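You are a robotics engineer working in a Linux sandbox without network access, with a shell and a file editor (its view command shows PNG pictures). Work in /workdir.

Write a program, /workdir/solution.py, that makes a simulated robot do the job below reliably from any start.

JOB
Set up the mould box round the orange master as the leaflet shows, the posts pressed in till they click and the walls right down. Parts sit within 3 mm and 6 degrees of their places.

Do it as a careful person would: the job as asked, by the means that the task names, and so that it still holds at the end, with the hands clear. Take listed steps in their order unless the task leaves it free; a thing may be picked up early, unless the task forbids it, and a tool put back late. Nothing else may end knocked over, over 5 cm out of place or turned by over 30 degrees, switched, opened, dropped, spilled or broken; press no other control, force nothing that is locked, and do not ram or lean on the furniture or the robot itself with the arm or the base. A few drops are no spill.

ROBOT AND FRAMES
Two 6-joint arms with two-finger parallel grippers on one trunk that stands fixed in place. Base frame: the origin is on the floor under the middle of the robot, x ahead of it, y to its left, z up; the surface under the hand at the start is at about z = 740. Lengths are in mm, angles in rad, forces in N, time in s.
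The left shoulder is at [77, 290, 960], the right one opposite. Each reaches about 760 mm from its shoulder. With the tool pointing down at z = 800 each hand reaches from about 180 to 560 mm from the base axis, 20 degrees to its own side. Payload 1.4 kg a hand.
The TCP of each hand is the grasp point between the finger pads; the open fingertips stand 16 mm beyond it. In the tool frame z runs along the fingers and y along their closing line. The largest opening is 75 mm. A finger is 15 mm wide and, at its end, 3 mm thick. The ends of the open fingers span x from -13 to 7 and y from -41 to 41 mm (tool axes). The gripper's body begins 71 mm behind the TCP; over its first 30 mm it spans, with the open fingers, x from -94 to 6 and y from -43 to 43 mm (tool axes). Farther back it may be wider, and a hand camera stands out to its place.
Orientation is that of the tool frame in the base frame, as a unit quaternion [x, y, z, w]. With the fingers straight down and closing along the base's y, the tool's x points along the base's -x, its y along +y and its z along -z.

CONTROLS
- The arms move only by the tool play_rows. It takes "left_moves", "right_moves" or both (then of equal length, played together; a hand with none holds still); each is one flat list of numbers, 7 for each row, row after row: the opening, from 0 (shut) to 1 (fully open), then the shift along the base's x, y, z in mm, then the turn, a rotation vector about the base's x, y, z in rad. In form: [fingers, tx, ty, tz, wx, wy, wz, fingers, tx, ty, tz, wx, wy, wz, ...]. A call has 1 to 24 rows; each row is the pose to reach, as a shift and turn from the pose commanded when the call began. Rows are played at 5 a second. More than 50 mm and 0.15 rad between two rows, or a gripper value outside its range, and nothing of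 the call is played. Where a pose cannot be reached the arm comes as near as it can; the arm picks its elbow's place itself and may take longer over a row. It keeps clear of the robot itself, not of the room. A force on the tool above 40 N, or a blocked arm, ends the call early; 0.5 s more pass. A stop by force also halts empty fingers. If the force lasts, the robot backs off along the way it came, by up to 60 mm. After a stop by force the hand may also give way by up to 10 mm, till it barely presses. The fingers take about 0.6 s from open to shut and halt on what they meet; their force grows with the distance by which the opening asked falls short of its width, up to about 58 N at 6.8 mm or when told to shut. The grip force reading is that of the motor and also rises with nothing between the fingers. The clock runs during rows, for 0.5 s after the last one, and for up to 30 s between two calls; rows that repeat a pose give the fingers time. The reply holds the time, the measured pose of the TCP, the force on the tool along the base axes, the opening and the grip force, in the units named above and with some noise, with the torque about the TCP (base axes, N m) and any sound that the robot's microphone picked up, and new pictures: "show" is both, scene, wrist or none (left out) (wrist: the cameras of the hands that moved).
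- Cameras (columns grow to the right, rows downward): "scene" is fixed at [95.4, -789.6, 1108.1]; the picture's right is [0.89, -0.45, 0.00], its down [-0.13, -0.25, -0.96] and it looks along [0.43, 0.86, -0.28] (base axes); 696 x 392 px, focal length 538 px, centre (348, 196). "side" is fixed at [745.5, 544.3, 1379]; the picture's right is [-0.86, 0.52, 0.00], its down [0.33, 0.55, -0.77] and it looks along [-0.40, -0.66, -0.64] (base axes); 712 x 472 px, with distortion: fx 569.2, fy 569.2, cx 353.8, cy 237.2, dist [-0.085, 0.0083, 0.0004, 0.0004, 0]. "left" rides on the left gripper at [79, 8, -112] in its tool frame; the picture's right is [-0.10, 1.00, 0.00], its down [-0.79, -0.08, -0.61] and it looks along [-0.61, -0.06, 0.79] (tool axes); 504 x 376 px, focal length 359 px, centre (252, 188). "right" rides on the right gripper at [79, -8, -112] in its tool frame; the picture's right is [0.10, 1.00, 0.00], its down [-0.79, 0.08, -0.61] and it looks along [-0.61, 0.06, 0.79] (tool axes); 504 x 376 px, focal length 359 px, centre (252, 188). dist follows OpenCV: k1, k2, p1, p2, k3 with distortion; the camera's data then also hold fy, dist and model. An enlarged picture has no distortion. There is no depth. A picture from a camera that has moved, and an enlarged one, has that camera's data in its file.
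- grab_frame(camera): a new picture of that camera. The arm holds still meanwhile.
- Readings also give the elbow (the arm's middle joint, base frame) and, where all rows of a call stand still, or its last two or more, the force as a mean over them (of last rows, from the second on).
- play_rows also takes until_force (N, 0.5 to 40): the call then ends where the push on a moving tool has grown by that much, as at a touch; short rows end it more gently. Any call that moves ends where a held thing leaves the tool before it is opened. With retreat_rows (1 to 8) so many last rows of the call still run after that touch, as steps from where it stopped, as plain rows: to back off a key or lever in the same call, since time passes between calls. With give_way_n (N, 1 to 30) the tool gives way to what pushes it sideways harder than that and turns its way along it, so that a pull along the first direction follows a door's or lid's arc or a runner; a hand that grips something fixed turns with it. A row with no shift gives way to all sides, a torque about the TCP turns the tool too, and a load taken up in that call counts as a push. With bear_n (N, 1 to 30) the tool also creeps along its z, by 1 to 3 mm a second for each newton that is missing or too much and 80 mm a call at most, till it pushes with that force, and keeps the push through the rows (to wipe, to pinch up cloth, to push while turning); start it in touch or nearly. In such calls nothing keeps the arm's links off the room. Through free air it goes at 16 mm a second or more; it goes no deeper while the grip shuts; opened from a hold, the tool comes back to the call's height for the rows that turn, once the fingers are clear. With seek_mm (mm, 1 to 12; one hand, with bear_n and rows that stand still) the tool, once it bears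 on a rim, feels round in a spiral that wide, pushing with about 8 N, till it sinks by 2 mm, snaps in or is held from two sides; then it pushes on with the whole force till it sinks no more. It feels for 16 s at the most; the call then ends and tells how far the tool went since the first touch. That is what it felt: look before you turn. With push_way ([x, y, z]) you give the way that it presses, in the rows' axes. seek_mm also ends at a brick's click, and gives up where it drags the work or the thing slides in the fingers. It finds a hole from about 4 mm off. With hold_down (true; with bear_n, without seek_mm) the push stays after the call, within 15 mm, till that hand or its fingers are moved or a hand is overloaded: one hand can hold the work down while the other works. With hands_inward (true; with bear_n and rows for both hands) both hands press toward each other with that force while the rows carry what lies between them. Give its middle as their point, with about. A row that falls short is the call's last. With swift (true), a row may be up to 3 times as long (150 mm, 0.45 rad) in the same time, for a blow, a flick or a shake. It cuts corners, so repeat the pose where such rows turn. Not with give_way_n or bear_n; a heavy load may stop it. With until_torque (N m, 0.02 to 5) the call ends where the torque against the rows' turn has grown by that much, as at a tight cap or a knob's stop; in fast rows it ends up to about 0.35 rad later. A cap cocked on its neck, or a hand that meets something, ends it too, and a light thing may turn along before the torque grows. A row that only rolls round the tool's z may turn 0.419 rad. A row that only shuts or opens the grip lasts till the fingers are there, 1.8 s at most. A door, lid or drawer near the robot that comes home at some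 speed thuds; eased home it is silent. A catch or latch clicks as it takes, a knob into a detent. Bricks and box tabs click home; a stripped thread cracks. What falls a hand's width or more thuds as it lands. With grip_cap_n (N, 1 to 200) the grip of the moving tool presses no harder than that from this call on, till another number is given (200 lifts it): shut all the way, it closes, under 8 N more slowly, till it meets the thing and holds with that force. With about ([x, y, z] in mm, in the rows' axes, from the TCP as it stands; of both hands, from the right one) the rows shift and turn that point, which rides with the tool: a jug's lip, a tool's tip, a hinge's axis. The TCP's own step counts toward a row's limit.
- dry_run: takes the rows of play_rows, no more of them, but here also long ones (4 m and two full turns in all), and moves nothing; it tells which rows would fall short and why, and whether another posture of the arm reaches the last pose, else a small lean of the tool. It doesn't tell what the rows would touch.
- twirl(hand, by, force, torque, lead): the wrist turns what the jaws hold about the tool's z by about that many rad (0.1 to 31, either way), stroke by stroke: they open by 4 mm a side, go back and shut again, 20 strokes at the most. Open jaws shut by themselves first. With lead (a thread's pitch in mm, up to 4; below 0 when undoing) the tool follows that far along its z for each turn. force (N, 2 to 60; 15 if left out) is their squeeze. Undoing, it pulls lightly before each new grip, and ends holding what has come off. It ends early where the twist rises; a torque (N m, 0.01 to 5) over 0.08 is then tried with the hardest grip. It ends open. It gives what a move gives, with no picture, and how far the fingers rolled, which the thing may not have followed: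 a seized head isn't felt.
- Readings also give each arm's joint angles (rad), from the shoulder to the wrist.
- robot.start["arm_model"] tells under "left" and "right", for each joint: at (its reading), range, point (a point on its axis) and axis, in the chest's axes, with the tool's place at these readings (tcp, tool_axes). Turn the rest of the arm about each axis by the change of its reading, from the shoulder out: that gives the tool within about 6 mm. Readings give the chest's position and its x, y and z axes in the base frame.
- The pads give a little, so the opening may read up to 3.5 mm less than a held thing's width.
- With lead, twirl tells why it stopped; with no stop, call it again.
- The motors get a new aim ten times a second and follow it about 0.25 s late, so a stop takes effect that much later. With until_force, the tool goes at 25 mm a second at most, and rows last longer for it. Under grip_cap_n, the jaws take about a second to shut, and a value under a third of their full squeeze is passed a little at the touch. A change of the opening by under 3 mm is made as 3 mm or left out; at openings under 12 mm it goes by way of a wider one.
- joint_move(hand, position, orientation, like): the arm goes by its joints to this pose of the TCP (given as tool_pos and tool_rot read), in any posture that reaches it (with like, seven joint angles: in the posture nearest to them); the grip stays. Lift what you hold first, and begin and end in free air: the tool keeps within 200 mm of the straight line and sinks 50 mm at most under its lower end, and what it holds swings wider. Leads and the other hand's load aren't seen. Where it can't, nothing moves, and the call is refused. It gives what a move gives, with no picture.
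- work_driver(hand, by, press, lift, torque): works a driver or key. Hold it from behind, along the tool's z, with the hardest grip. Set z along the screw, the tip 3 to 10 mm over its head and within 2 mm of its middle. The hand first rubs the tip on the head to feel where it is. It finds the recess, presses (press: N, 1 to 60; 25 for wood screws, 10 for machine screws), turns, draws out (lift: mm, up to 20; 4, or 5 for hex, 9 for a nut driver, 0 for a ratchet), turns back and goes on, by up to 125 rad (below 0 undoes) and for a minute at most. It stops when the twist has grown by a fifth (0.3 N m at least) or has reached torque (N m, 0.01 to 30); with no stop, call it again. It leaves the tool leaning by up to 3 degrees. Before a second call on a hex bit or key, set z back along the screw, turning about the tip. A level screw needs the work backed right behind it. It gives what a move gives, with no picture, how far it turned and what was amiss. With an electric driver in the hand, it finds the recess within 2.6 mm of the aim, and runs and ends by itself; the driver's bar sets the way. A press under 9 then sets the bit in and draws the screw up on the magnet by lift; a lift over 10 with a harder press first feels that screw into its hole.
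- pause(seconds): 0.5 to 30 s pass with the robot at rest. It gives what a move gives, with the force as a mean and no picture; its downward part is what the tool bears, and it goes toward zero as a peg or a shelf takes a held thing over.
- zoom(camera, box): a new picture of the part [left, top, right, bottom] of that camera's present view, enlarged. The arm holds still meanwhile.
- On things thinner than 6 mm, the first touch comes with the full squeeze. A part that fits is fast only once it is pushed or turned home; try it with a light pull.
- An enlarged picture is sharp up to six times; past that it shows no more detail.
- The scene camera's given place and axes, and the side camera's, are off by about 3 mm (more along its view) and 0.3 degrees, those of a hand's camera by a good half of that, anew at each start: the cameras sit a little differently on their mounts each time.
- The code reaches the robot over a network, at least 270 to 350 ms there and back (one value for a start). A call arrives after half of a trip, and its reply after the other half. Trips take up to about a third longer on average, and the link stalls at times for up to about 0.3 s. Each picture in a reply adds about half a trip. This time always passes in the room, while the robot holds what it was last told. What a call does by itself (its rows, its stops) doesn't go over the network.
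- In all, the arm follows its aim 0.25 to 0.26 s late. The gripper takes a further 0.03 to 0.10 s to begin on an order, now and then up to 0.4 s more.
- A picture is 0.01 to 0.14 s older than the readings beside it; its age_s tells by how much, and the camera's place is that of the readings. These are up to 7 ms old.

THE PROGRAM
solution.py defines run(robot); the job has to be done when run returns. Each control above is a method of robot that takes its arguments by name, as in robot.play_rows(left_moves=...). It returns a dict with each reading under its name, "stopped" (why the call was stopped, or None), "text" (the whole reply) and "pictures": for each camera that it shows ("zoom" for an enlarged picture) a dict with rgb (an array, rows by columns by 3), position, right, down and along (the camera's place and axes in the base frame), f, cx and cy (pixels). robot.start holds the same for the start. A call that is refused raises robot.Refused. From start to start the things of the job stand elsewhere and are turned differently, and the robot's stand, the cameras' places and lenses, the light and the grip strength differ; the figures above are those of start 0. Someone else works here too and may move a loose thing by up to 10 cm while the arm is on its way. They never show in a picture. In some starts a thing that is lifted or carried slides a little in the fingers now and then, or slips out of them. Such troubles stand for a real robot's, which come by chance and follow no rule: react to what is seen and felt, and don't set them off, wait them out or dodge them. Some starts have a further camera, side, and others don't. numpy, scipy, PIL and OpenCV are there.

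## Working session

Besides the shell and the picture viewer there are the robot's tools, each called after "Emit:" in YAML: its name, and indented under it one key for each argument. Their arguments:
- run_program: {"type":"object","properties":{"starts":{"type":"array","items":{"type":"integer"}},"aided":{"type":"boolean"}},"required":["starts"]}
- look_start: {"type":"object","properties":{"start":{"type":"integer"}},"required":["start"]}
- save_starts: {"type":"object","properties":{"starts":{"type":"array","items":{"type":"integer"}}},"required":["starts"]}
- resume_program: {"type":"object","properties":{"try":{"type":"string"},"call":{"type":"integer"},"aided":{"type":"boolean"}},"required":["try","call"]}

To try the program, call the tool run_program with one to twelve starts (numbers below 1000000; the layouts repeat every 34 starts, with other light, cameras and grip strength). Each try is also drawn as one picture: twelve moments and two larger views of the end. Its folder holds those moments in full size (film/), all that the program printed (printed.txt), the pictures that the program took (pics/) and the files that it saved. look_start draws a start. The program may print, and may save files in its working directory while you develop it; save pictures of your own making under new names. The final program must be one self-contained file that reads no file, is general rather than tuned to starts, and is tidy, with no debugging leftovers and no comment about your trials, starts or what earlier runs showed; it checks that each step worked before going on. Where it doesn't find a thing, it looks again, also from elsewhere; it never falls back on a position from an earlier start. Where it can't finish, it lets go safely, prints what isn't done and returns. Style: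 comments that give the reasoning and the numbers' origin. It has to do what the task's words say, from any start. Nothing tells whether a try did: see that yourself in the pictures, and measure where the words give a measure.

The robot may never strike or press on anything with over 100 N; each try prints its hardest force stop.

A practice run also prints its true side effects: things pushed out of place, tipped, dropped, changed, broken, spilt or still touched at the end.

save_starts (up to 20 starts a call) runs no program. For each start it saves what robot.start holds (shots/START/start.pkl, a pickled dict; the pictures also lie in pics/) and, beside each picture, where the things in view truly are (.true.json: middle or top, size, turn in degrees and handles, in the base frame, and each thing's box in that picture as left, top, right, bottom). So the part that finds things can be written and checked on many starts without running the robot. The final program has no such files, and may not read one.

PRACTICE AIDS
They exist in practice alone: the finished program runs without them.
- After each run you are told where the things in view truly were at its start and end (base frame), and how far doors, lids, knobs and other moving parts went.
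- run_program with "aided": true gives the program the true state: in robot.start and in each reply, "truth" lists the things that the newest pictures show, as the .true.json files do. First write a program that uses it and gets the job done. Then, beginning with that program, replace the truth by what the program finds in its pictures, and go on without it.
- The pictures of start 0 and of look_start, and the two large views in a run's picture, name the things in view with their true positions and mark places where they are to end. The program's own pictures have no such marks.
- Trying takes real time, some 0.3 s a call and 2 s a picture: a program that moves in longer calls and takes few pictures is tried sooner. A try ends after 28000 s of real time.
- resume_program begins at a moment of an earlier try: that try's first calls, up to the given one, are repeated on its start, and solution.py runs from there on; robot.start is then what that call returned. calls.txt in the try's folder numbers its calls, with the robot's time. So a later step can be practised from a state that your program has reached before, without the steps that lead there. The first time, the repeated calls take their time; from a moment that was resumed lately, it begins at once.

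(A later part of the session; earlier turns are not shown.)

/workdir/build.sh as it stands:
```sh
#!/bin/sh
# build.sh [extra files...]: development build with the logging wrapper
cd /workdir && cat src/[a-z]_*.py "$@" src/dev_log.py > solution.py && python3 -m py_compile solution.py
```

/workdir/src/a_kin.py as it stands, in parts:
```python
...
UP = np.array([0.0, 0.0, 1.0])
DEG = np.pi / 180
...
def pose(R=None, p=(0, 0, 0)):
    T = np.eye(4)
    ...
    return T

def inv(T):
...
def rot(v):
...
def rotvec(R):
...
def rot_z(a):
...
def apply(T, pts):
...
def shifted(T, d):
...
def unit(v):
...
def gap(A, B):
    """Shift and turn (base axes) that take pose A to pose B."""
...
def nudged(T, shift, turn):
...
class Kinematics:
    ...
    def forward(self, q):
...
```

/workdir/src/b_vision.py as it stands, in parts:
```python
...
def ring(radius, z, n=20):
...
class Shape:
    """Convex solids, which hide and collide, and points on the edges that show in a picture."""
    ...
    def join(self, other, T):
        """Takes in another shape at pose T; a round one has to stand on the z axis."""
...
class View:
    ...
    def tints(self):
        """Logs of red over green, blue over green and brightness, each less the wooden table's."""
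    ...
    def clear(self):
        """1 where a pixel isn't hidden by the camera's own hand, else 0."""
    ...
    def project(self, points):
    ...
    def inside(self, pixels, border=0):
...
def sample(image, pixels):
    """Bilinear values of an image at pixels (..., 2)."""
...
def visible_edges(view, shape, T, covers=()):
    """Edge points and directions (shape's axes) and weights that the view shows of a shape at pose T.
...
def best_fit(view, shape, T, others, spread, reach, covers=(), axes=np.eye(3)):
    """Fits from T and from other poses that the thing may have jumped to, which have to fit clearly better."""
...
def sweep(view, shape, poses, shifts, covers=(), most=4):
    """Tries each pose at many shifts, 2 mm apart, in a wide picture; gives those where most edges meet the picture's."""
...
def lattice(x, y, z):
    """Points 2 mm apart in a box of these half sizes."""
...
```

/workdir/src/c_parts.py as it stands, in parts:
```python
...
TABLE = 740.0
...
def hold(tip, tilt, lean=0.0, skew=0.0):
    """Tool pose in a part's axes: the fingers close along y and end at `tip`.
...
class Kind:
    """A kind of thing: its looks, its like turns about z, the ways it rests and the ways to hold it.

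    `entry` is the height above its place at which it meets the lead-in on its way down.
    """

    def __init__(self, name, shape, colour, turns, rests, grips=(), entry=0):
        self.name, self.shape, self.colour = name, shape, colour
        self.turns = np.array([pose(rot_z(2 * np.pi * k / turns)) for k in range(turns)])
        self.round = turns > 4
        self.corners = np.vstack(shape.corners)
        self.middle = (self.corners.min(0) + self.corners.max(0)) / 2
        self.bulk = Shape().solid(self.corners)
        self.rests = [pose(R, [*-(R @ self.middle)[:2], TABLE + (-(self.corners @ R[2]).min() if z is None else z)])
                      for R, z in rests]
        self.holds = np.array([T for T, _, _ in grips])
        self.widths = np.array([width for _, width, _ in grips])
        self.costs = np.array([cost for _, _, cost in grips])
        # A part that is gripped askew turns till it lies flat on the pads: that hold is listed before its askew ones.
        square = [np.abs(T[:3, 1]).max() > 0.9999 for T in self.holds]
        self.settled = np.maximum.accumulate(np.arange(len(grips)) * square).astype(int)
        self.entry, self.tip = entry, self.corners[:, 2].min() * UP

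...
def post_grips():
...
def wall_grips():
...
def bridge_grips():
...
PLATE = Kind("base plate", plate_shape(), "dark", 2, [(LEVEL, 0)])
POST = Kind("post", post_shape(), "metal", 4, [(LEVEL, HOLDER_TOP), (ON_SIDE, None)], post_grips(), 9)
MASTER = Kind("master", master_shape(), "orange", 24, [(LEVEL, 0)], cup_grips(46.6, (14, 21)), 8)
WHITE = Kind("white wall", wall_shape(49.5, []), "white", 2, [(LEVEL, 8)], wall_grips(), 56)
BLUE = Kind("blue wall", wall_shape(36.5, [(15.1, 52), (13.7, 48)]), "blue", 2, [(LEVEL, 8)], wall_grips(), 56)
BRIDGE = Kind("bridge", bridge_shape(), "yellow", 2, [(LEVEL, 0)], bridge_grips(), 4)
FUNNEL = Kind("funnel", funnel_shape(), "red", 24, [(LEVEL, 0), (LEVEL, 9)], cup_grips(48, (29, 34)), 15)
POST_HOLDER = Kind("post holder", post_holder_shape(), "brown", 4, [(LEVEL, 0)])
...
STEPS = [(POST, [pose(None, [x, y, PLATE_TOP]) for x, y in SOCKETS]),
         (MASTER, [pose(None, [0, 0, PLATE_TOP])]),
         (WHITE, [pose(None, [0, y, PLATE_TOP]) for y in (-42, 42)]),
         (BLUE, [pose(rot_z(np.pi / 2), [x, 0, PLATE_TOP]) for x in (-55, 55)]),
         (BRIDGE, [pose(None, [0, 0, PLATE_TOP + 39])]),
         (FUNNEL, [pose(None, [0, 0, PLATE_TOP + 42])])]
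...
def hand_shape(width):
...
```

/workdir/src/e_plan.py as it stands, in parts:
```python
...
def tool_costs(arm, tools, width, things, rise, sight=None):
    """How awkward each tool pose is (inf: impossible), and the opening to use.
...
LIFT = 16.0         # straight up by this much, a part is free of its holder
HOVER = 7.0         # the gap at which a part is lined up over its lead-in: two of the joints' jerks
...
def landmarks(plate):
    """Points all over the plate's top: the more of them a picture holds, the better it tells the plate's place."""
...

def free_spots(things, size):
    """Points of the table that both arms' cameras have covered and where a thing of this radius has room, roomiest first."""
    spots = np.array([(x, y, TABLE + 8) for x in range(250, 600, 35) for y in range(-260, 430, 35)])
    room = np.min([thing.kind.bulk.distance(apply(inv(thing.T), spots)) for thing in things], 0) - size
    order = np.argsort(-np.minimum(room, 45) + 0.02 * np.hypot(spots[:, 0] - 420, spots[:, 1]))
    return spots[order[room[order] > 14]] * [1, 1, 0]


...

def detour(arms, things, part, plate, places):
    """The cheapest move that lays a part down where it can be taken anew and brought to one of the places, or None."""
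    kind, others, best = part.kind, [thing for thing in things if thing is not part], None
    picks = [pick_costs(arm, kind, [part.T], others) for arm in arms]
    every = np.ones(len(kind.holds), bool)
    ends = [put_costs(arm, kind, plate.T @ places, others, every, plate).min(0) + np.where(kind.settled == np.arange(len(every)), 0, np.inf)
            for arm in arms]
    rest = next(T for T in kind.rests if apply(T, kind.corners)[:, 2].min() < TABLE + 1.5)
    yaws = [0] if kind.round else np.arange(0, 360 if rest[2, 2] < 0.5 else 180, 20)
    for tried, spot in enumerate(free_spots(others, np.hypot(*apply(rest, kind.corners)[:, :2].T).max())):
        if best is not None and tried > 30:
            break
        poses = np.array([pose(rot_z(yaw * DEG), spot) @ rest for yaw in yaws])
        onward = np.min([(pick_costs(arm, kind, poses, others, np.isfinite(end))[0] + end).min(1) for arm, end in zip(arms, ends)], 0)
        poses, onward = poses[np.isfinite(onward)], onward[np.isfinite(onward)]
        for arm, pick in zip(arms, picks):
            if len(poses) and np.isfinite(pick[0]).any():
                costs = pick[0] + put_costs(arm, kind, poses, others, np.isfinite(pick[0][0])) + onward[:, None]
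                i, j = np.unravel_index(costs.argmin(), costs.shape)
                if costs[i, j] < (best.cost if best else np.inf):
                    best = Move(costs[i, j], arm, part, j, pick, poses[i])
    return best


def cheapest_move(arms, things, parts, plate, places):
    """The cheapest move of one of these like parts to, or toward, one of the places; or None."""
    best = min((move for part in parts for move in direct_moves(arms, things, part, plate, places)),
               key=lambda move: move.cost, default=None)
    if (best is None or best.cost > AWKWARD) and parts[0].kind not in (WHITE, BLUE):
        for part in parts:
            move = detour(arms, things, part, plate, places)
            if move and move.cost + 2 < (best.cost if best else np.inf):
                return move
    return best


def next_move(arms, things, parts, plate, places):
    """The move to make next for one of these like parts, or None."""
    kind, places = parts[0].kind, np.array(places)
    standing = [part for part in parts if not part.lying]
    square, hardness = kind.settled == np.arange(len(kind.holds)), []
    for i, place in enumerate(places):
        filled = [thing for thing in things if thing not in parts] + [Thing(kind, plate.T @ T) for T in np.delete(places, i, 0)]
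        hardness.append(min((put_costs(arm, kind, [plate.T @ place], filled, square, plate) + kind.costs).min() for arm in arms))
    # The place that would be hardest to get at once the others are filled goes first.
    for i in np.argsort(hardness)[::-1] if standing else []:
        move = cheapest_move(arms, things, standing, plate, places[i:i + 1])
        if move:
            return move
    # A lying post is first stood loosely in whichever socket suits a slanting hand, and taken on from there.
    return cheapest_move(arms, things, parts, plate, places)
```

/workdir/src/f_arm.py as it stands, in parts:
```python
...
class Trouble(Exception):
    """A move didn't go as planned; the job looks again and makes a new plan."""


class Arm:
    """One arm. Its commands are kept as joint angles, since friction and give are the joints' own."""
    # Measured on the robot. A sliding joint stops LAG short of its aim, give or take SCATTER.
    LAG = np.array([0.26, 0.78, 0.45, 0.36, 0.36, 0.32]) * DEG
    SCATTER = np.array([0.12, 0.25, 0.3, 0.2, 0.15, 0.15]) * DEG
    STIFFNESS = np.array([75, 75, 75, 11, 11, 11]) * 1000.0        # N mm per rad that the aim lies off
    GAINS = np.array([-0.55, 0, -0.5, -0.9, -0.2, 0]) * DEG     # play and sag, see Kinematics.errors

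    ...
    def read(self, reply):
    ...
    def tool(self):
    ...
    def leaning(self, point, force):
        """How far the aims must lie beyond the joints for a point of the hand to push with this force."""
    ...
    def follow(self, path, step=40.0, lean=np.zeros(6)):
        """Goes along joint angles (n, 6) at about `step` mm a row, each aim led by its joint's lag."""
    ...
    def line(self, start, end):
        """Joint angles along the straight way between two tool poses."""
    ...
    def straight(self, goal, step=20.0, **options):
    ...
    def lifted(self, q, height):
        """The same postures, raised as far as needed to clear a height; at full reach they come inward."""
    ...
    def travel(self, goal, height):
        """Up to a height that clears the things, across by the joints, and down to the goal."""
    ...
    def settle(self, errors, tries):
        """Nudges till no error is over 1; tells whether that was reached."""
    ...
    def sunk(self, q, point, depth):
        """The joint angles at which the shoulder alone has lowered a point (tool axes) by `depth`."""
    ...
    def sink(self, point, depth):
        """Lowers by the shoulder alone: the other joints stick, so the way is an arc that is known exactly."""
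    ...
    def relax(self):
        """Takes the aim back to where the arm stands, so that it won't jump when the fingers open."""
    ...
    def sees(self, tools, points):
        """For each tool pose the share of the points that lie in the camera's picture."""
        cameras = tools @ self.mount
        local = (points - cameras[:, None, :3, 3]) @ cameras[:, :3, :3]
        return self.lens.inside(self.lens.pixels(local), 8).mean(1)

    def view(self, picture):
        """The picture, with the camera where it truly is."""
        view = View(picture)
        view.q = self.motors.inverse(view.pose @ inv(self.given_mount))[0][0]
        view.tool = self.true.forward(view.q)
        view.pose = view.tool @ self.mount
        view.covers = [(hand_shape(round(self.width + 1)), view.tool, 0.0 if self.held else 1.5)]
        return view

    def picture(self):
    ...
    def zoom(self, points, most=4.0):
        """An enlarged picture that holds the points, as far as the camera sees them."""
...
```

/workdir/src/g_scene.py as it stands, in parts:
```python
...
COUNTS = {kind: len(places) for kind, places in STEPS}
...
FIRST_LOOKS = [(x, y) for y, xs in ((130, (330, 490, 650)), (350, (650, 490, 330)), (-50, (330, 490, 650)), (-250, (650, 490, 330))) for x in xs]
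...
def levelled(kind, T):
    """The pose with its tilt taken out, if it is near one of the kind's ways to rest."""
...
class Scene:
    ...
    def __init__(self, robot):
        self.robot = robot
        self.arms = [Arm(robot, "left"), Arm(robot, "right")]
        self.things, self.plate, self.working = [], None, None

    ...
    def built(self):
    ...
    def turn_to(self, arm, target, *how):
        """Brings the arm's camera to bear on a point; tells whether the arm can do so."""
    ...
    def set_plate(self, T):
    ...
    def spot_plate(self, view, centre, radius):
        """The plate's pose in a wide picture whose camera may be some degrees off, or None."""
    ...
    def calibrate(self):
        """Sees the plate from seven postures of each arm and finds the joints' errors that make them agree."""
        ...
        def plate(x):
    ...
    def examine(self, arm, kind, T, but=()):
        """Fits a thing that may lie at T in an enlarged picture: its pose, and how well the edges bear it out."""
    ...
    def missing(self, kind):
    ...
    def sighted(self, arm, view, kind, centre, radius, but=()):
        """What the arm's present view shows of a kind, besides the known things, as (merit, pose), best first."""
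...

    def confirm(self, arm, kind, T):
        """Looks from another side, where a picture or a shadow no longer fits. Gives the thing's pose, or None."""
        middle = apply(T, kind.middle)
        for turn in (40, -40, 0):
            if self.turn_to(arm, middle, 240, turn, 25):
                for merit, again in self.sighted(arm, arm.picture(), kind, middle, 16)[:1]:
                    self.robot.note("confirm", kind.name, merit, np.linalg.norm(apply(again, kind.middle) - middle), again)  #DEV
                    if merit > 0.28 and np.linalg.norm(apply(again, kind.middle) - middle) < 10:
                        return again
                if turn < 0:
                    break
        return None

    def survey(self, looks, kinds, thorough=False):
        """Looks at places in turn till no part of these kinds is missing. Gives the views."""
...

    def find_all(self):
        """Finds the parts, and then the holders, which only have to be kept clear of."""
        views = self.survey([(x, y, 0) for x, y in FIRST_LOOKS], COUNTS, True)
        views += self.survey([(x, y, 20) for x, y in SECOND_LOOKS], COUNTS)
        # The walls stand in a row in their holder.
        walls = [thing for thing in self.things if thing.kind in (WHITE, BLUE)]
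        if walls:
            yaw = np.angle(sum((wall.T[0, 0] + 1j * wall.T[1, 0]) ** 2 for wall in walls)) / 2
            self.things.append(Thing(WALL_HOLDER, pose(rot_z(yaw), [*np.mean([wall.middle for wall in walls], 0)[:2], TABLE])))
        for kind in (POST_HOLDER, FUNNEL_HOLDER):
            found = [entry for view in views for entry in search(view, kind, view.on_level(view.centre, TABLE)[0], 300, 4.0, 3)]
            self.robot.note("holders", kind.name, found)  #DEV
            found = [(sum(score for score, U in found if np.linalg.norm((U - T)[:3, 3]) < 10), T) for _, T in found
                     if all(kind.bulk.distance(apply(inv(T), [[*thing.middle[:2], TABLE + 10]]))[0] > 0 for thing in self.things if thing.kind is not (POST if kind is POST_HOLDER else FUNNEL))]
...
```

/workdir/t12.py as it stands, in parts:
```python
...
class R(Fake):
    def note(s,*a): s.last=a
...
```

View /workdir/pics/m.png

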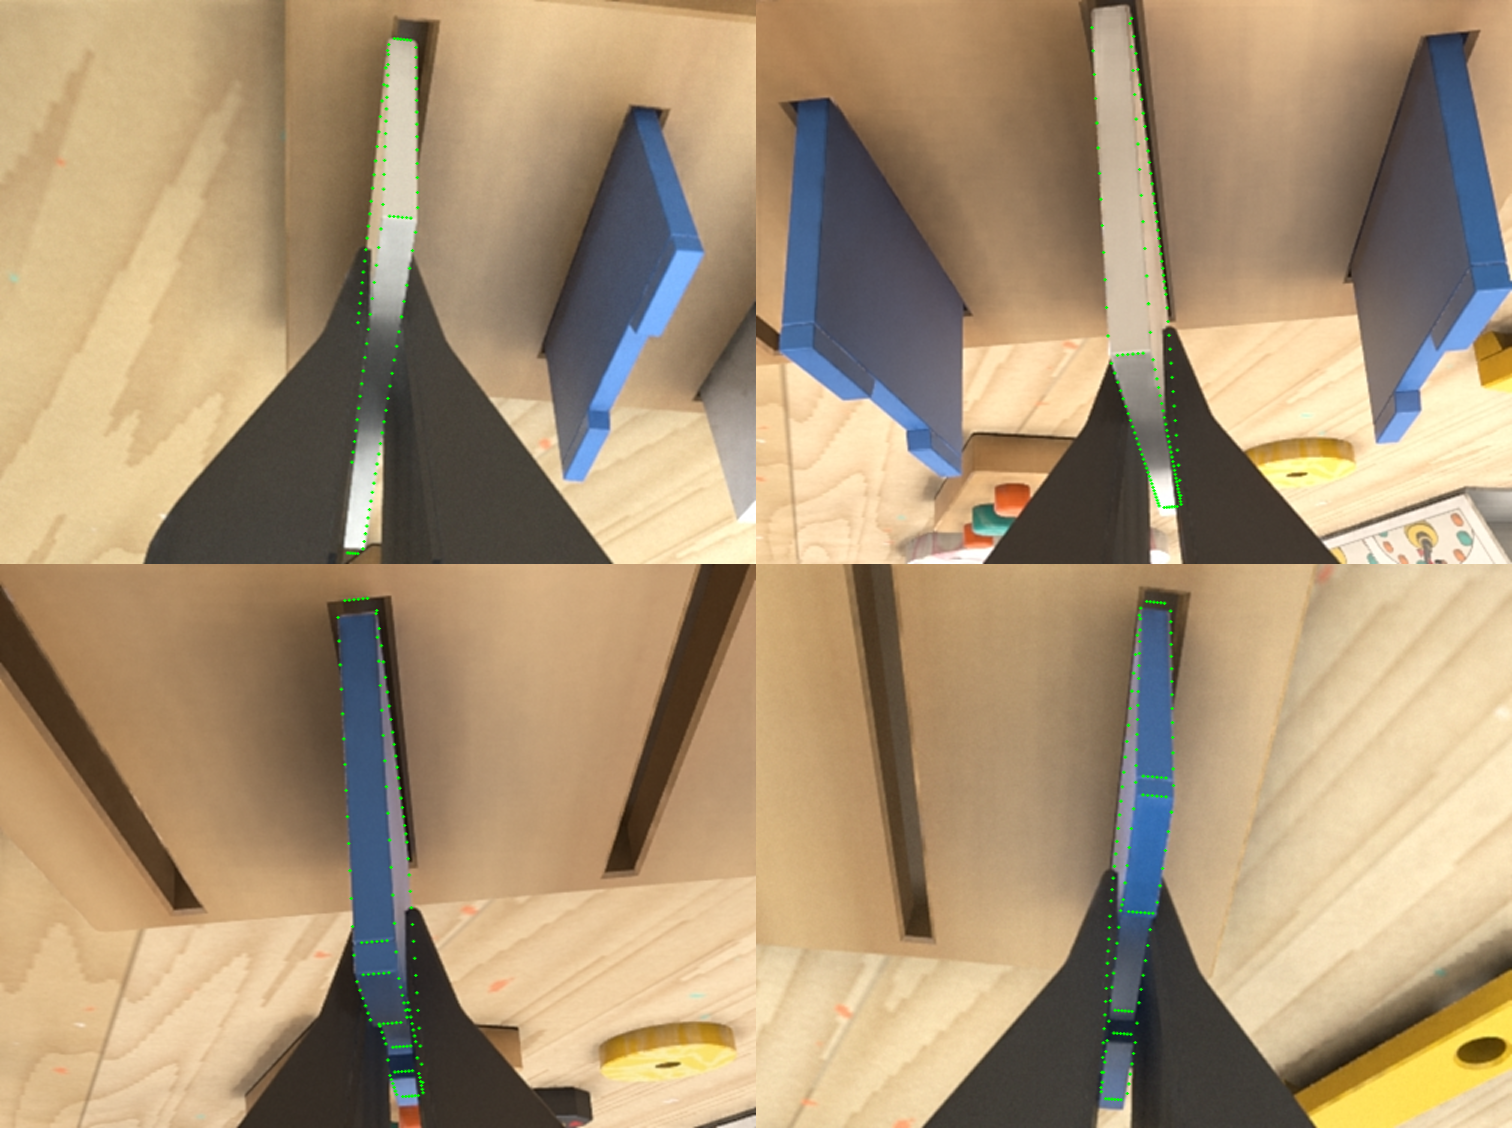

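```bash
cd /workdir && cp src/h_job.py h_job_v1.py && cat > src/h_job.py <<'E'


# ---------------------------------------------------------------- the job

def like_turn(kind, T, near):
    """Of the poses that look the same as T, the one nearest to another."""
    if kind.round:
        return nudged(pose(near[:3, :3], T[:3, 3]), np.zeros(3), np.cross(near[:3, 2], T[:3, 2]))
    return max(T @ kind.turns, key=lambda U: (U[:3, :3] * near[:3, :3]).sum())


def farthest(kind, A, B):
    """How far (mm) the corner that moves most goes from one pose to the other."""
    return np.linalg.norm(apply(A, kind.corners) - apply(like_turn(kind, B, A), kind.corners), axis=1).max()


def between_pads(change):
    """Of a change of pose in the tool's axes, the part that flat pads allow: a slide along them and a turn in their plane."""
    pad = np.array([0, 0, 8.0])
    R = rot(rotvec(change[:3, :3]) * [0, 1, 0])
    return pose(R, apply(change, pad) * [1, 0, 1] - R @ pad)


class Job(Scene):

    # ------------------------------------------------------------ measuring

    def see_plate(self, arm, view, reach):
        """Fits the plate with what is built on it; tells whether it is about where it was."""
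        covers = self.covers(view, self.plate, arm.held, *self.built())
        covers += [(arm.held.kind.shape, view.tool @ arm.in_hand, 2.0)] if arm.held else []
        shape, last = Shape(), self.plate.T
        for thing in [self.plate, *self.built()]:
            shape.join(thing.kind.shape, inv(last) @ thing.T)
        spread = (reach, reach, 3, 0.7, 0.7, 1.5)
        T, support = best_fit(view, shape, last, [], spread, reach, covers)
        if support < 0.52:
            turned = [last @ pose(rot_z(a * DEG)) for a in (-2, 0, 2)]
            T, support = best_fit(view, shape, last, sweep(view, shape, turned, lattice(reach + 4, reach + 4, 4), covers), spread, reach, covers)
        self.robot.note("plate", arm.side, support, self.plate.T, T, view.tool, [(t.kind.name, t.place) for t in self.built()])  #DEV
        if support > 0.38:
            self.set_plate(T)
        return support > 0.38

    def find_plate(self, arm):
        """Faces the plate, which someone may have moved by up to 10 cm."""
        for turn in (0, 35, -35):
            if self.turn_to(arm, self.plate.middle, 300, turn, 20):
                view = arm.picture()
                if self.see_plate(arm, view, 8):
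                    return
                T = self.spot_plate(view, self.plate.middle, 150)
                if T is not None:
                    self.set_plate(like_turn(PLATE, pose(rot_z(np.arctan2(T[1, 0], T[0, 0])), [*T[:2, 3], TABLE]), self.plate.T))
                    if self.see_plate(arm, view, 8):
                        return
        raise Trouble("the base plate isn't seen")

    def see_held(self, arm):
        """Measures how the part sits between the fingers; while it is hidden, the last measure stands."""
        kind, last = arm.held.kind, arm.in_hand
        view = arm.zoom(apply(arm.part, kind.corners), 2.5)
        covers, T = self.covers(view, arm.held), view.tool @ last
        if len(visible_edges(view, kind.shape, T, view.covers + covers)[0]) < 0.5 * len(visible_edges(view, kind.shape, T, view.covers)[0]):
            return
        T, support = best_fit(view, kind.shape, T, [], (1.5, 1, 1.5, 1, 2, 1), 3, covers, view.tool[:3, :3])
        if support < 0.6 or farthest(kind, view.tool @ last, T) > 2.5:
            # It may have slid along the pads and turned between them.
            view = arm.picture()
            turned = [view.tool @ between_pads(pose(rot([0, a * DEG, 0]))) @ last for a in range(-40, 41, 4)]
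            others = sweep(view, kind.shape, turned, lattice(16, 0, 20) @ view.tool[:3, :3].T, covers, 6)
            T, support = best_fit(view, kind.shape, view.tool @ last, others, (2, 1, 2, 1, 3, 1), 3, covers, view.tool[:3, :3])
        self.robot.note("held", arm.side, kind.name, support, arm.in_hand, inv(view.tool) @ T, view.tool)  #DEV
        if support > 0.4:
            arm.in_hand = inv(view.tool) @ T

    def measure(self, arm, reach=4):
        """Brings the held part and the plate up to date from where the hand is; tells whether the plate was seen."""
        self.see_held(arm)
        return self.see_plate(arm, arm.picture(), reach)

    def offset(self, arm, place, q=None):
        """How far the held part's tip and its axes are off a place on the plate (base axes; mm, rad)."""
        tip = pose(None, arm.held.kind.tip)
        return np.r_[gap(self.plate.T @ place @ tip, arm.true.forward(arm.q if q is None else q) @ arm.in_hand @ tip)]

    def tool_at(self, arm, place, height):
        return shifted(self.plate.T @ place, height * UP) @ inv(arm.in_hand)

    # ------------------------------------------------------------ taking a part

    def face(self, arm, tool, points, share):
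        """Goes above a tool pose if that shows a share of the points; else to where the camera faces them."""
        above = arm.true.forward(arm.lifted(arm.solve(tool)[0], self.height() - 15))
        if arm.sees(above[None], points)[0] >= share:
            self.travel(arm, above)
        elif not self.turn_to(arm, points.mean(0), 240, 0, 15):
            raise Trouble("the %s arm's camera can't be brought there" % arm.side)

    def come_down(self, arm, goal):
        """Straight down onto a tool pose, by way of the travelling height if the hand isn't above it."""
        shift, turn = gap(arm.tool, goal)
        if np.hypot(*shift[:2]) > 15 or np.linalg.norm(turn) > 12 * DEG or not arm.aim_known:
            self.travel(arm, goal)
        else:
            over = shifted(goal, -min(shift[2] / 2, 0) * UP)
            arm.follow(np.vstack([arm.line(arm.tool, over), arm.line(over, goal)]), 15)

    def land(self, arm, goal):
        """The last stretch to a tool pose, with the fingertips to 2 mm: half the play that they have in a tight spot."""
        def errors(q):
            shift, turn = gap(arm.true.forward(q) @ pose(None, [0, 0, 12]), goal @ pose(None, [0, 0, 12]))
            return np.r_[shift / 2.0, turn / (2.5 * DEG)]
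        arm.straight(goal, 12)
        arm.settle(errors, 4)

    def grasp(self, move):
        arm, thing, kind = move.arm, move.thing, move.thing.kind
        planned, grip = thing.T, inv(thing.T) @ move.tool
        arm.opening = 75.0
        self.face(arm, move.tool, apply(thing.T, kind.corners), 0.9)
        if thing.place is not None:
            if not self.see_plate(arm, arm.picture(), 8):
                self.find_plate(arm)
        else:
            found = self.sighted(arm, arm.picture(), kind, thing.middle, 22, [thing])
            T = found[0][1] if found else self.confirm(arm, kind, thing.T, [thing])
            if T is None:
                raise Moved("the %s isn't where it was" % kind.name)
            thing.T = like_turn(kind, T, thing.T)
        shift, turn = gap(planned @ grip, thing.T @ grip)
        self.robot.note("take", arm.side, kind.name, planned, thing.T, grip, move.opening)  #DEV
        if np.linalg.norm(shift) > 12 or np.linalg.norm(turn) > 10 * DEG:
            raise Trouble("the %s lies otherwise than it did" % kind.name)
        arm.opening = move.opening
        self.come_down(arm, shifted(thing.T @ grip, 30 * UP))
        T, support = self.examine(arm, kind, thing.T, [thing])
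        self.robot.note("near", "%.2f" % support, gap(thing.T, T)[0])  #DEV
        if support < 0.35 or farthest(kind, thing.T, T) > 12:
            raise Trouble("the %s isn't under the hand" % kind.name)
        T = like_turn(kind, T, thing.T)
        self.land(arm, T @ grip)
        self.robot.note("landed", gap(arm.tool, T @ grip))  #DEV
        arm.grip(0.0)
        self.robot.note("gripped", arm.width, gap(arm.tool, T @ grip))  #DEV
        # The pads give, so the opening reads up to 3.5 mm less than the part's width.
        if not max(move.width - 4, 2) < arm.width < move.width + 2:
            raise Trouble("the %s wasn't gripped" % kind.name)
        arm.in_hand = between_pads(inv(arm.tool) @ T @ grip) @ inv(move.settled)
        arm.held, arm.snapped, thing.place = thing, False, None

    # ------------------------------------------------------------ setting it down

    def best_turn(self, arm, goal, on_plate):
        """The like turn of a goal for the held part that suits the arm best, and the opening to let go with."""
        kind = arm.held.kind
        rise, sight = (kind.entry + HOVER, landmarks(self.plate)) if on_plate else (LIFT, None)
        costs, openings = tool_costs(arm, goal @ kind.turns @ inv(arm.in_hand), round(arm.width), self.others(arm.held), rise, sight)
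        if np.isinf(costs.min()):
            raise Awkward("the %s can't be set there as it is held" % kind.name)
        return kind.turns[costs.argmin()], openings[costs.argmin()]

    def lower(self, arm, place, height, force):
        """Straight toward a height above the place, and on till the part bears down with this force."""
        arm.follow(arm.line(arm.tool, self.tool_at(arm, place, height)), 6, arm.leaning(apply(arm.part, arm.held.kind.tip), -force * UP))
        self.robot.note("press", force, self.offset(arm, place), "")  #DEV

    def line_up(self, arm, place):
        """Hovers where sinking by the shoulder alone will take the part's tip into its lead-in."""
        kind = arm.held.kind
        # A third of what the lead-ins take in, or less.
        limits = np.array([0.8, 0.8, 4, 1.5 * DEG, 1.5 * DEG, (20 if kind.round else 1.5 if kind is POST else 0.8) * DEG])

        def errors(q):
            height = self.offset(arm, place, q)[2] - kind.entry
            at_entry = self.offset(arm, place, arm.sunk(q, apply(arm.in_hand, kind.tip), height))
            at_entry[2] = height - HOVER
            return at_entry / limits

        q = arm.solve(self.tool_at(arm, place, kind.entry))[0][0]
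        self.come_down(arm, arm.true.forward(arm.sunk(q, apply(arm.in_hand, kind.tip), -HOVER)))
        for _ in range(5):
            seen = self.measure(arm)
            self.robot.note("hover", errors(arm.q))  #DEV
            if np.abs(errors(arm.q)).max() < 1.4:
                break
            arm.settle(errors, 5)
        return seen

    def enter(self, arm, place):
        """Brings the held part a little way into its place."""
        kind = arm.held.kind
        # Where the pictures mislead, they do so alike each time: later tries aim a little aside.
        for aside in ((0, 0), (0, 0), (1.7, 0), (-1.7, 0), (0, 1.7), (0, -1.7), (3, 0), (-3, 0)):
            aim = place @ pose(None, [*aside, 0])
            if kind in (WHITE, BLUE):
                # A wall has but 0.5 mm of play lengthwise. So the corner nearer the shoulder goes 7 mm ahead, in the middle
                # of its 5 mm deep slot, and is then drawn to the slot's back, which brings the other corner over its own.
                end = kind.corners[:, 0].max() * np.sign((self.plate.T @ place)[:3, 0] @ (arm.true.origin - self.plate.middle))
                aim, drawn = (aim @ pose(rot([0, 3.5 / end, 0]), [x * np.sign(end), 0, 3.5]) for x in (-1.8, 2.5))
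            seen = self.line_up(arm, aim)
            arm.sink(apply(arm.in_hand, kind.tip), self.offset(arm, aim)[2] - kind.entry + (5 if kind in (WHITE, BLUE) else 7))
            self.robot.note("sunk0", self.offset(arm, aim))  #DEV
            if kind in (WHITE, BLUE):
                self.lower(arm, drawn, kind.entry - 12, 0)
            self.lower(arm, place, max(kind.entry - (18 if kind in (WHITE, BLUE) else 10), 0), 2)
            self.measure(arm)
            self.robot.note("sunk", self.offset(arm, place))  #DEV
            if self.offset(arm, place)[2] < kind.inside:
                return
            arm.rise(kind.entry + HOVER - self.offset(arm, place)[2], 8)
            if not seen:
                self.find_plate(arm)
        raise Awkward("the %s didn't go in" % kind.name)

    def release(self, arm, opening):
        arm.relax()
        thing, arm.held.T, arm.held = arm.held, arm.part, None
        arm.grip(opening)
        arm.straight(arm.true.forward(arm.lifted(arm.q, apply(thing.T, thing.kind.corners)[:, 2].max() + 8)), 12)

    def lay_down(self, arm, goal):
        thing = arm.held
        turn, opening = self.best_turn(arm, goal, False)
        self.travel(arm, shifted(goal @ turn @ inv(arm.in_hand), 20 * UP))
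        self.see_held(arm)
        self.land(arm, shifted(goal @ turn @ inv(arm.in_hand), 6 * UP))
        arm.sink(apply(arm.in_hand, thing.kind.middle), 10)
        self.release(arm, opening)
        thing.T = levelled(thing.kind, thing.T)

    def seat(self, arm, place, opening, for_good):
        """Takes an entered part right down, lets go and looks whether it is in its place."""
        thing, kind = arm.held, arm.held.kind
        # A post clicks at 16 to 20 N; at 30 N the robot calls its arm blocked.
        for force in (0, 3) if kind is not POST else (12, 16, 20, 24, 28) if for_good else ():
            if not arm.snapped:
                self.lower(arm, place, 0, force)
        self.robot.note("pressed", self.offset(arm, place), arm.snapped)  #DEV
        thing.home, thing.place = arm.snapped or kind is not POST, place
        self.release(arm, opening)
        arm.grip(75.0)
        thing.home &= self.in_place(arm, thing) is not False

    def in_place(self, arm, thing):
        """Whether the arm's camera shows a part in its place; None if it can't tell."""
        self.see_plate(arm, arm.picture(), 4)
        thing.T = self.plate.T @ thing.place
        T, support = self.examine(arm, thing.kind, thing.T, [thing])
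        self.robot.note("placed", thing.kind.name, support, gap(thing.T, T))  #DEV
        return None

    def bring(self, arm, place, for_good):
        """Carries the held part to a place on the plate and builds it in."""
        turn, opening = self.best_turn(arm, self.plate.T @ place, True)
        self.face(arm, self.tool_at(arm, place @ turn, arm.held.kind.entry + HOVER), landmarks(self.plate), 0.3)
        if not self.measure(arm, 8):
            self.find_plate(arm)
        turn, opening = self.best_turn(arm, self.plate.T @ place, True)
        self.enter(arm, place @ turn)
        self.seat(arm, place @ turn, opening, for_good)

    # ------------------------------------------------------------ the steps

    def todo(self):
        """The kind of part that the leaflet's next step takes, and its free places; None when all are done."""
        for kind, places in STEPS:
            done = [thing for thing in self.built() if thing.kind is kind and thing.home]
            free = [place for place in places if not any(np.allclose(place[:, 3], thing.place[:, 3]) for thing in done)]
            if free:
                return kind, free
        return None

    def step(self, kind, places):
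        if self.missing(kind):
            raise Moved("a %s is missing" % kind.name)
        parts = [thing for thing in self.things if thing.kind is kind and not thing.home]
        parts = [thing for thing in parts if thing.place is not None] or parts
        move = next_move(self.arms, self.things, parts, self.plate, places, self.bare)
        if move is None:
            raise Moved("no way was found to move a %s" % kind.name)
        self.robot.note("move", kind.name, move.arm.side, move.cost, move.hold, move.place)  #DEV
        arm, lying, old_place = move.arm, move.thing.lying, move.thing.place
        self.grasp(move)
        if old_place is not None and move.place is not None and np.allclose(old_place[:, 3], move.place[:, 3]):
            self.measure(arm)
            return self.seat(arm, inv(self.plate.T) @ like_turn(kind, self.plate.T @ old_place, arm.part), move.opening, True)
        arm.rise(LIFT, 8)
        self.see_held(arm)
        if move.place is None:
            self.lay_down(arm, move.goal)
        else:
            self.bring(arm, move.place, not lying)
E
python3 - <<'E'
import re
def sub(f,a,b,n=1):
    s=open(f).read(); assert s.count(a)>=1,(f,a); open(f,'w').write(s.replace(a,b) if n==0 else s.replace(a,b,n))
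f='src/f_arm.py'
sub(f,'''    """A move didn't go as planned; the job looks again and makes a new plan."""
''','''    """A move didn't go as planned; the job looks again and makes a new plan."""


class Moved(Trouble):
    """The things aren't as they were last seen, and have to be found anew."""


class Awkward(Trouble):
    """The part in the hand can't be brought to its place with this hold."""
''')
sub(f,'''        view.covers = [(hand_shape(round(self.width + 1)), view.tool, 0.0 if self.held else 1.5)]''',
'''        # The fingers recede behind their pads, so a thin wall shows between them to its far end.
        view.covers = [(hand_shape(round(max(self.width + 1, 9))), view.tool, 0.0 if self.held else 1.5)]''')
sub(f,'''        """For each tool pose the share of the points that lie in the camera's picture."""
        cameras = tools @ self.mount
        local = (points - cameras[:, None, :3, 3]) @ cameras[:, :3, :3]
        return self.lens.inside(self.lens.pixels(local), 8).mean(1)''',
'''        """For each tool pose the share of the points that lie in the camera's picture; a grazing sight counts less."""
        cameras = tools @ self.mount
        rays = points - cameras[:, None, :3, 3]
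        steep = np.clip(-2 * unit(rays)[:, :, 2], 0, 1) ** 2
        return (self.lens.inside(self.lens.pixels(rays @ cameras[:, :3, :3]), 8) * steep).mean(1)''')
f='src/g_scene.py'
sub(f,'def confirm(self, arm, kind, T):','def confirm(self, arm, kind, T, but=()):')
sub(f,'self.sighted(arm, arm.picture(), kind, middle, 16)[:1]','self.sighted(arm, arm.picture(), kind, middle, 16, but)[:1]')
sub(f,'self.things, self.plate, self.working = [], None, None','self.things, self.views, self.plate, self.working = [], [], None, None')
sub(f,'''        views = self.survey([(x, y, 0) for x, y in FIRST_LOOKS], COUNTS, True)
''','''        self.things = [self.plate, *self.built()]
        views = self.views = self.survey([(x, y, 0) for x, y in FIRST_LOOKS], COUNTS, True)
''')
sub(f,'''walls = [thing for thing in self.things if thing.kind in (WHITE, BLUE)]''','''walls = [thing for thing in self.others(*self.built()) if thing.kind in (WHITE, BLUE) and not thing.lying]''')
sub(f,'''    def find_all(self):''','''    def bare(self, spot, radius):
        """Whether a picture of the survey showed nothing but the table's wood round a spot."""
        points = np.vstack([ring(r, TABLE, 24) for r in np.linspace(5, radius, 8)]) + spot * [1, 1, 0]
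        for view in self.views:
            pixels = view.project(points)
            if view.inside(pixels).all() and sample(view.clear(), pixels).min() > 0.5:
                if (np.abs(sample(view.tints(), pixels)) < [0.08, 0.15, 0.6]).all(1).mean() > 0.94:
                    return True
        return False

    def find_all(self):''')
f='src/e_plan.py'
sub(f,'''def free_spots(things, size):
    """Points of the table that both arms' cameras have covered and where a thing of this radius has room, roomiest first."""''','''def free_spots(things, size, bare):
    """Points of the table that were seen to be bare and where a thing of this radius has room, roomiest first."""''')
sub(f,'''    return spots[order[room[order] > 14]] * [1, 1, 0]''','''    return (spot * [1, 1, 0] for spot in spots[order[room[order] > 14]] if bare(spot, size + 8))''')
sub(f,'def detour(arms, things, part, plate, places):','def detour(arms, things, part, plate, places, bare):')
sub(f,'[:, :2].T).max())):','[:, :2].T).max(), bare)):')
sub(f,'def cheapest_move(arms, things, parts, plate, places):','def cheapest_move(arms, things, parts, plate, places, bare):')
sub(f,'move = detour(arms, things, part, plate, places)','move = detour(arms, things, part, plate, places, bare)')
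sub(f,'def next_move(arms, things, parts, plate, places):','def next_move(arms, things, parts, plate, places, bare):')
sub(f,'plate, places[i:i + 1])','plate, places[i:i + 1], bare)')
sub(f,'return cheapest_move(arms, things, parts, plate, places)','return cheapest_move(arms, things, parts, plate, places, bare)')
f='src/c_parts.py'
sub(f,'''on its way down.
''','''on its way down; below `inside` it is past it.
''')
sub(f,'grips=(), entry=0):','grips=(), entry=0, inside=0):')
sub(f,'self.entry, self.tip = entry, self.corners','self.entry, self.inside, self.tip = entry, inside, self.corners')
sub(f,'post_grips(), 9)','post_grips(), 9, 4.5)')
sub(f,'(14, 21)), 8)','(14, 21)), 8, 3.5)')
sub(f,'wall_grips(), 56)','wall_grips(), 56, 45)',0)
sub(f,'bridge_grips(), 4)','bridge_grips(), 4, 2)')
sub(f,'(29, 34)), 15)','(29, 34)), 15, 10.5)')
E
cat > exp8.py <<'E'
WALL_LIMIT = 1500
def run(robot):
    np.set_printoptions(precision=2, suppress=True, linewidth=200)
    S = Job(robot); S.calibrate(); S.find_all()
    robot.note("things", [(t.kind.name, t.T) for t in S.things]); n = 0
    for _ in range(24):
        if S.todo() is None: break
        try:
            S.step(*S.todo())
        except Trouble as e:
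            print("TROUBLE", type(e).__name__, e, len(robot.log)); robot.note("trouble", str(e)); n += 1
            if n > 3: break
            try:
                for arm in S.arms:
                    if arm.held and arm.width < 2:
                        print("  lost", arm.held.kind.name); arm.held = None; e = Moved("lost")
                        arm.rise(40); S.turn_to(arm, arm.tool[:3, 3] * [1, 1, 0] + TABLE * UP, 280, 0, 15); arm.picture()
                    if arm.held: n = 9
                if n > 3: break
                S.working.grip(min(75, max(S.working.opening, S.working.width + 12)))
                if isinstance(e, Moved): S.find_plate(S.working); S.find_all()
            except Trouble as e:
                print("TROUBLE2", e, len(robot.log)); break
    print("built", len(S.built()))
E
./build.sh exp8.py; sed -n 1,60p feas2.py
```

```text
from feas import *
from multiprocessing import Pool
def one(s):
    t0=time.time(); things=true_things(truth(s),s%2); plate=[t for t in things if t.kind is PLATE][0]; msg=[]
    for kind,places in STEPS:
        places=list(places)
        for it in range(12):
            parts=[t for t in things if t.kind is kind and not t.home]; parts=[t for t in parts if t.place is not None] or parts
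            if not places or not parts: break
            m=next_move(arms,things,parts,plate,places)
            if m is None:
                msg.append(kind.name[:2]+':NONE'); p=parts[0]; p.home=True; p.place=places.pop(); p.T=plate.T@p.place; continue
            lean=np.degrees(np.arccos(min(1,np.abs(m.hold[:3,1]).max())))
            msg.append(kind.name[:1]+('L' if m.thing.T[2,2]<.5 else '')+('>' if m.place is None else ':')+'%.0f%s'%(m.cost,m.arm.side[0])+'%d'%round(np.degrees(np.arcsin(m.hold[0,2]))*-1)+('/%d'%round(lean) if lean>1 else ''))
            ly=m.thing.lying; m.thing.T=m.goal; m.thing.place=m.place
            if m.place is not None and not ly: m.thing.home=True; places=[p for p in places if not np.allclose(p,m.place)]
    return '%d %s %.0fs'%(s,' '.join(msg),time.time()-t0)
if __name__=='__main__':
    with Pool(2) as p:
        for r in p.imap(one,[int(a) for a in sys.argv[1:]] or range(34)): print(r,flush=True)
```

```bash
cd /workdir && export OMP_NUM_THREADS=1 OPENBLAS_NUM_THREADS=1 && sed -i 's/next_move(arms,things,parts,plate,places)/next_move(arms,things,parts,plate,places,lambda s,r:True)/' feas2.py && time timeout 550 python3 feas2.py; python3 -m pyflakes solution.py 2>&1 | head
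```

```text
0 p:2l-24 p:2r-24 pL:8l-64 p:2l-12 pL>6l90 pL:4l-59 p:1r0 m:2r-20 w:3r-24 w:2r0 b:2r-24 b:2r-12 b:7r-40/15 f:2l-36 4s
1 p:2l0 pL>5l-90 pL:3l42 p:2r0 pL>5l-90 pL:3l48 p:1l0 pL>6l-90 pL:3l48 p:1l0 m:2l-20 w:2r-12 w:2r-12 b:2r-12 b:2r-24 b:5l-50 f:3l-43 9s
2 p:2l0 p:2l-24 pL:3l54 p:2l-12 pL:3l54 p:1l0 m:2l-20 w:3r-24 w:3r-36 b:2r-12 b:14r-36/9 b:13l-22/42 f:2l-28 5s
3 p:2l0 p:2l0 pL:5l48 p:1l0 pL:7l-64 p:1l0 m:3l-43 w:2r0 w:2r0 b:2r-12 b:6r-24/3 b:7r-40/15 f:2l-10 2s
4 p:3l-36 p:2l-12 pL:3l54 p:2l-12 pL:4l-59 p:1l0 m:2l-20 w:4r-48 w:3r-36 b:2r-24 b:13r-36/9 b:3l-30 f:2l-28 1s
5 p:2l0 p:2l0 p:2l-24 pL:5l-54 p:1r0 m:2l-20 w:2r0 w:2r0 b:2r-12 b:2r-12 b:5r-42 f:2r-10 2s
6 p:3l-36 p:2l-24 p:2l-12 pL:4l-59 p:1l0 m:2l-20 w:3r-24 w:3l-24 b:3l-36 b:2r-12 b:4r-42 f:2l-20 2s
7 p:2l0 pL:4l42 p:1l0 pL:5l-64 p:1l0 pL>9l-90 pL:3l54 p:1l0 m:2l-20 w:2r0 w:2r-12 b:2r-12 b:2r-24 b:2l-15 f:2l-20 4s
8 p:2l0 pL:4l-59 p:2r0 pL:5l-64 p:1l0 pL>5l-90 pL:4r-54 p:1l0 m:2l-20 w:2r0 w:2r0 b:2r-12 b:12r-24/9 b:3l-30 f:3l-43 4s
9 p:2l-12 p:1l0 pL:4l-59 p:1l0 pL:4l42 p:1l0 m:2l-28 w:3l-24 w:2r-12 b:2r-12 b:4l-36 b:10l-26/30 f:2l-10 6s
10 p:1l0 p:1l0 pL:6l-64 p:1r0 pL>7l-70 pL:3r54 p:1r0 m:2l-28 w:2r0 w:3r0 b:2r-12 b:13r-36/9 b:2r-15 f:2l-10 3s
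11 p:2l-24 pL:3l54 p:2l0 pL:3l54 p:1l0 pL>5l90 pL:4r-59 p:1r0 m:3l-43 w:2r-12 w:3r-24 b:3r-36 b:10r-36/6 b:10l-35/30 f:2l-36 6s
12 p:2l-24 p:3l-36 pL:4l-59 p:1l0 pL:5l-59 p:1r0 m:4l-50 w:3r-24 w:2r-12 b:3r-24 b:3r-24 b:13r-42/30 f:2l-20 3s
13 p:3l-48 p:3r-48 pL:4l-64 p:2l-24 pL>5l90 pL:4r-59 p:2r-12 m:2r-28 w:4r-48 w:3r-24 b:11r-48 b:4r-36 b>5l0 b:3r-30 f:3l-36 6s
14 p:2l-12 pL:4l-59 p:1l0 pL>5l90 pL:4l-54 p:1l0 pL>6l90 pL:4l-54 p:1l0 m:2l-20 w:2r-12 w:3r-24 b:2r-12 b:3r-36 b:10l-35/30 f:2l-10 8s
15 p:2l-12 p:1l0 pL:7l-64 p:1l0 pL>5l90 pL:3l54 p:1l0 m:2l-36 w:2r0 w:2r-12 b:2r-12 b:2r-12 b:4r-42 f:3l-43 4s
16 p:2l-24 pL:4l-59 p:2l-24 pL:4l-59 p:2l0 pL>5l90 pL:3l42 p:1l0 m:2l-20 w:3r-36 w:3r-24 b:2r-24 bl:NONE b>13r-40/15 b:2l0 f:2l-20 7s
17 p:2l24 pL:3l54 p:2l12 pL:3l54 p:2l0 pL:3l54 p:1l0 m:2l-28 w:3l-12 w:9l-36/3 b:5l-36 b:3r-36 b>19l-35/42 b:2l-15 f:3l-43 3s
18 p:2l-12 p:1l0 pL>5l90 pL:4l-54 p:1l0 pL>5r90 pL:4r-59 p:1l0 m:2l-20 w:2r0 w:2r-12 b:2r-12 b:3r-24 b:3l-30 f:2l-28 5s
19 p:1l0 p:2l-24 p:1l0 pL:5l-59 p:1r0 m:3l-36 w:2r0 w:2r0 b:2r-12 b:2r-12 b:7r-40/15 f:3l-43 2s
20 p:3l-36 p:2l-24 pL>5l90 pL:3l54 p:2l-12 pL>5l90 pL:3l54 p:1l0 m:3r-43 w:3r-36 w:3r-12 b:2r-12 b:13r-36/9 b:3l-15 f:2l-20 5s
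21 p:2l0 p:1l0 pL>4l-90 pL:3l48 p:1l0 pL:4l42 p:1l0 m:2l-28 w:2r0 w:3r12 b:2r-24 b:2r-12 b:11l-35/30 f:2l-10 6s
22 p:2l-24 p:3l-36 pL:3l48 p:2l-12 pL:4l-54 p:1l0 m:3l-43 w:3r-36 w:3r-24 b:10r-48 b:6r-48 b:11l-35/30 f:2l-20 4s
23 p:2l0 p:1l0 pL>5l90 pL:4l-54 p:1l0 pL>5l90 pL:4l-54 p:1l0 m:2l-28 w:2r0 w:2r-12 b:2r-12 b:3r-36 b:3r-30 f:3r-43 5s
24 p:2l0 p:2l-24 pL:4l-59 p:1l0 pL>6l90 pL:4r-59 p:1r0 m:2l-20 w:2r0 w:2r0 b:2r-12 b:2r-12 b:4l-42 f:2l-20 4s
25 p:2l0 p:2r-24 p:1l0 pL:4l-59 p:1l0 m:3l-43 w:2r-12 w:2r0 b:2r-12 b:2r-12 b:3r-30 f:2l-10 2s
26 p:2l0 pL:4l-59 p:1r0 pL>5r90 pL:3r54 p:1r0 pL>7l90 pL:4l-59 p:1l0 m:2l-20 w:2r0 w:2r0 b:2r-12 b:3r-24 b:3l-30 f:3l-43 6s
27 p:3l-36 pL:3r54 p:2r0 pL:3l42 p:2l0 pL>5l-70 pL:3r54 p:1r0 m:3l-43 w:4r-36 w:2r0 b:2r-24 b:2r-12 b>18r-30/42 b:2r0 f:3l-43 6s
28 p:2l-12 p:1l0 pL:4l-59 p:1l0 pL>4l90 pL:3l54 p:1l0 m:3l-43 w:3l-24 w:3r-24 b:2r-24 b:4r-36 b:3l-30 f:3l-43 3s
29 p:2l-24 pL:4r42 p:2r0 pL:4r48 p:1r0 pL:6l-64 p:1r0 m:2l-36 w:2r-12 w:2r0 b:2r-12 b:3r-24 b:12l-42/30 f:2r-36 4s
30 p:2l24 pL:4l-59 p:2l12 pL>5l90 pL:3l42 p:2l0 pL>5l90 pL:3l42 p:1l0 m:2l-28 w:3r-12 w:8r-36/3 b:3r-36 b:19r-24/16 b:17l-35/42 f:2r-36 9s
31 p:2l-24 p:3r-36 p:2l-12 pL:4l-59 p:1r0 m:2l-36 w:2r-12 w:2r0 b:2r-24 b:2r-12 b:4r-30 f:2l-28 2s
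32 p:2l12 p:2l-24 p:2l-24 pL>4l-90 pL:3l54 p:1l0 m:2l-20 w:3r-24 w:5l-48 b:5l-48 b:10r-24/6 b>20r-35/42 b:2l-15 f:6l-50 6s
33 p:2l-12 pL:4l-59 p:1l0 pL:4l-54 p:1l0 pL:5l-59 p:1l0 m:2r-28 w:2r0 w:2r-12 b:2r-12 b:2r-24 b:14r-35/42 f:3l-43 4s
python3.13: No module named pyflakes
real	1m17.629s
user	2m30.781s
sys	0m1.033s
```

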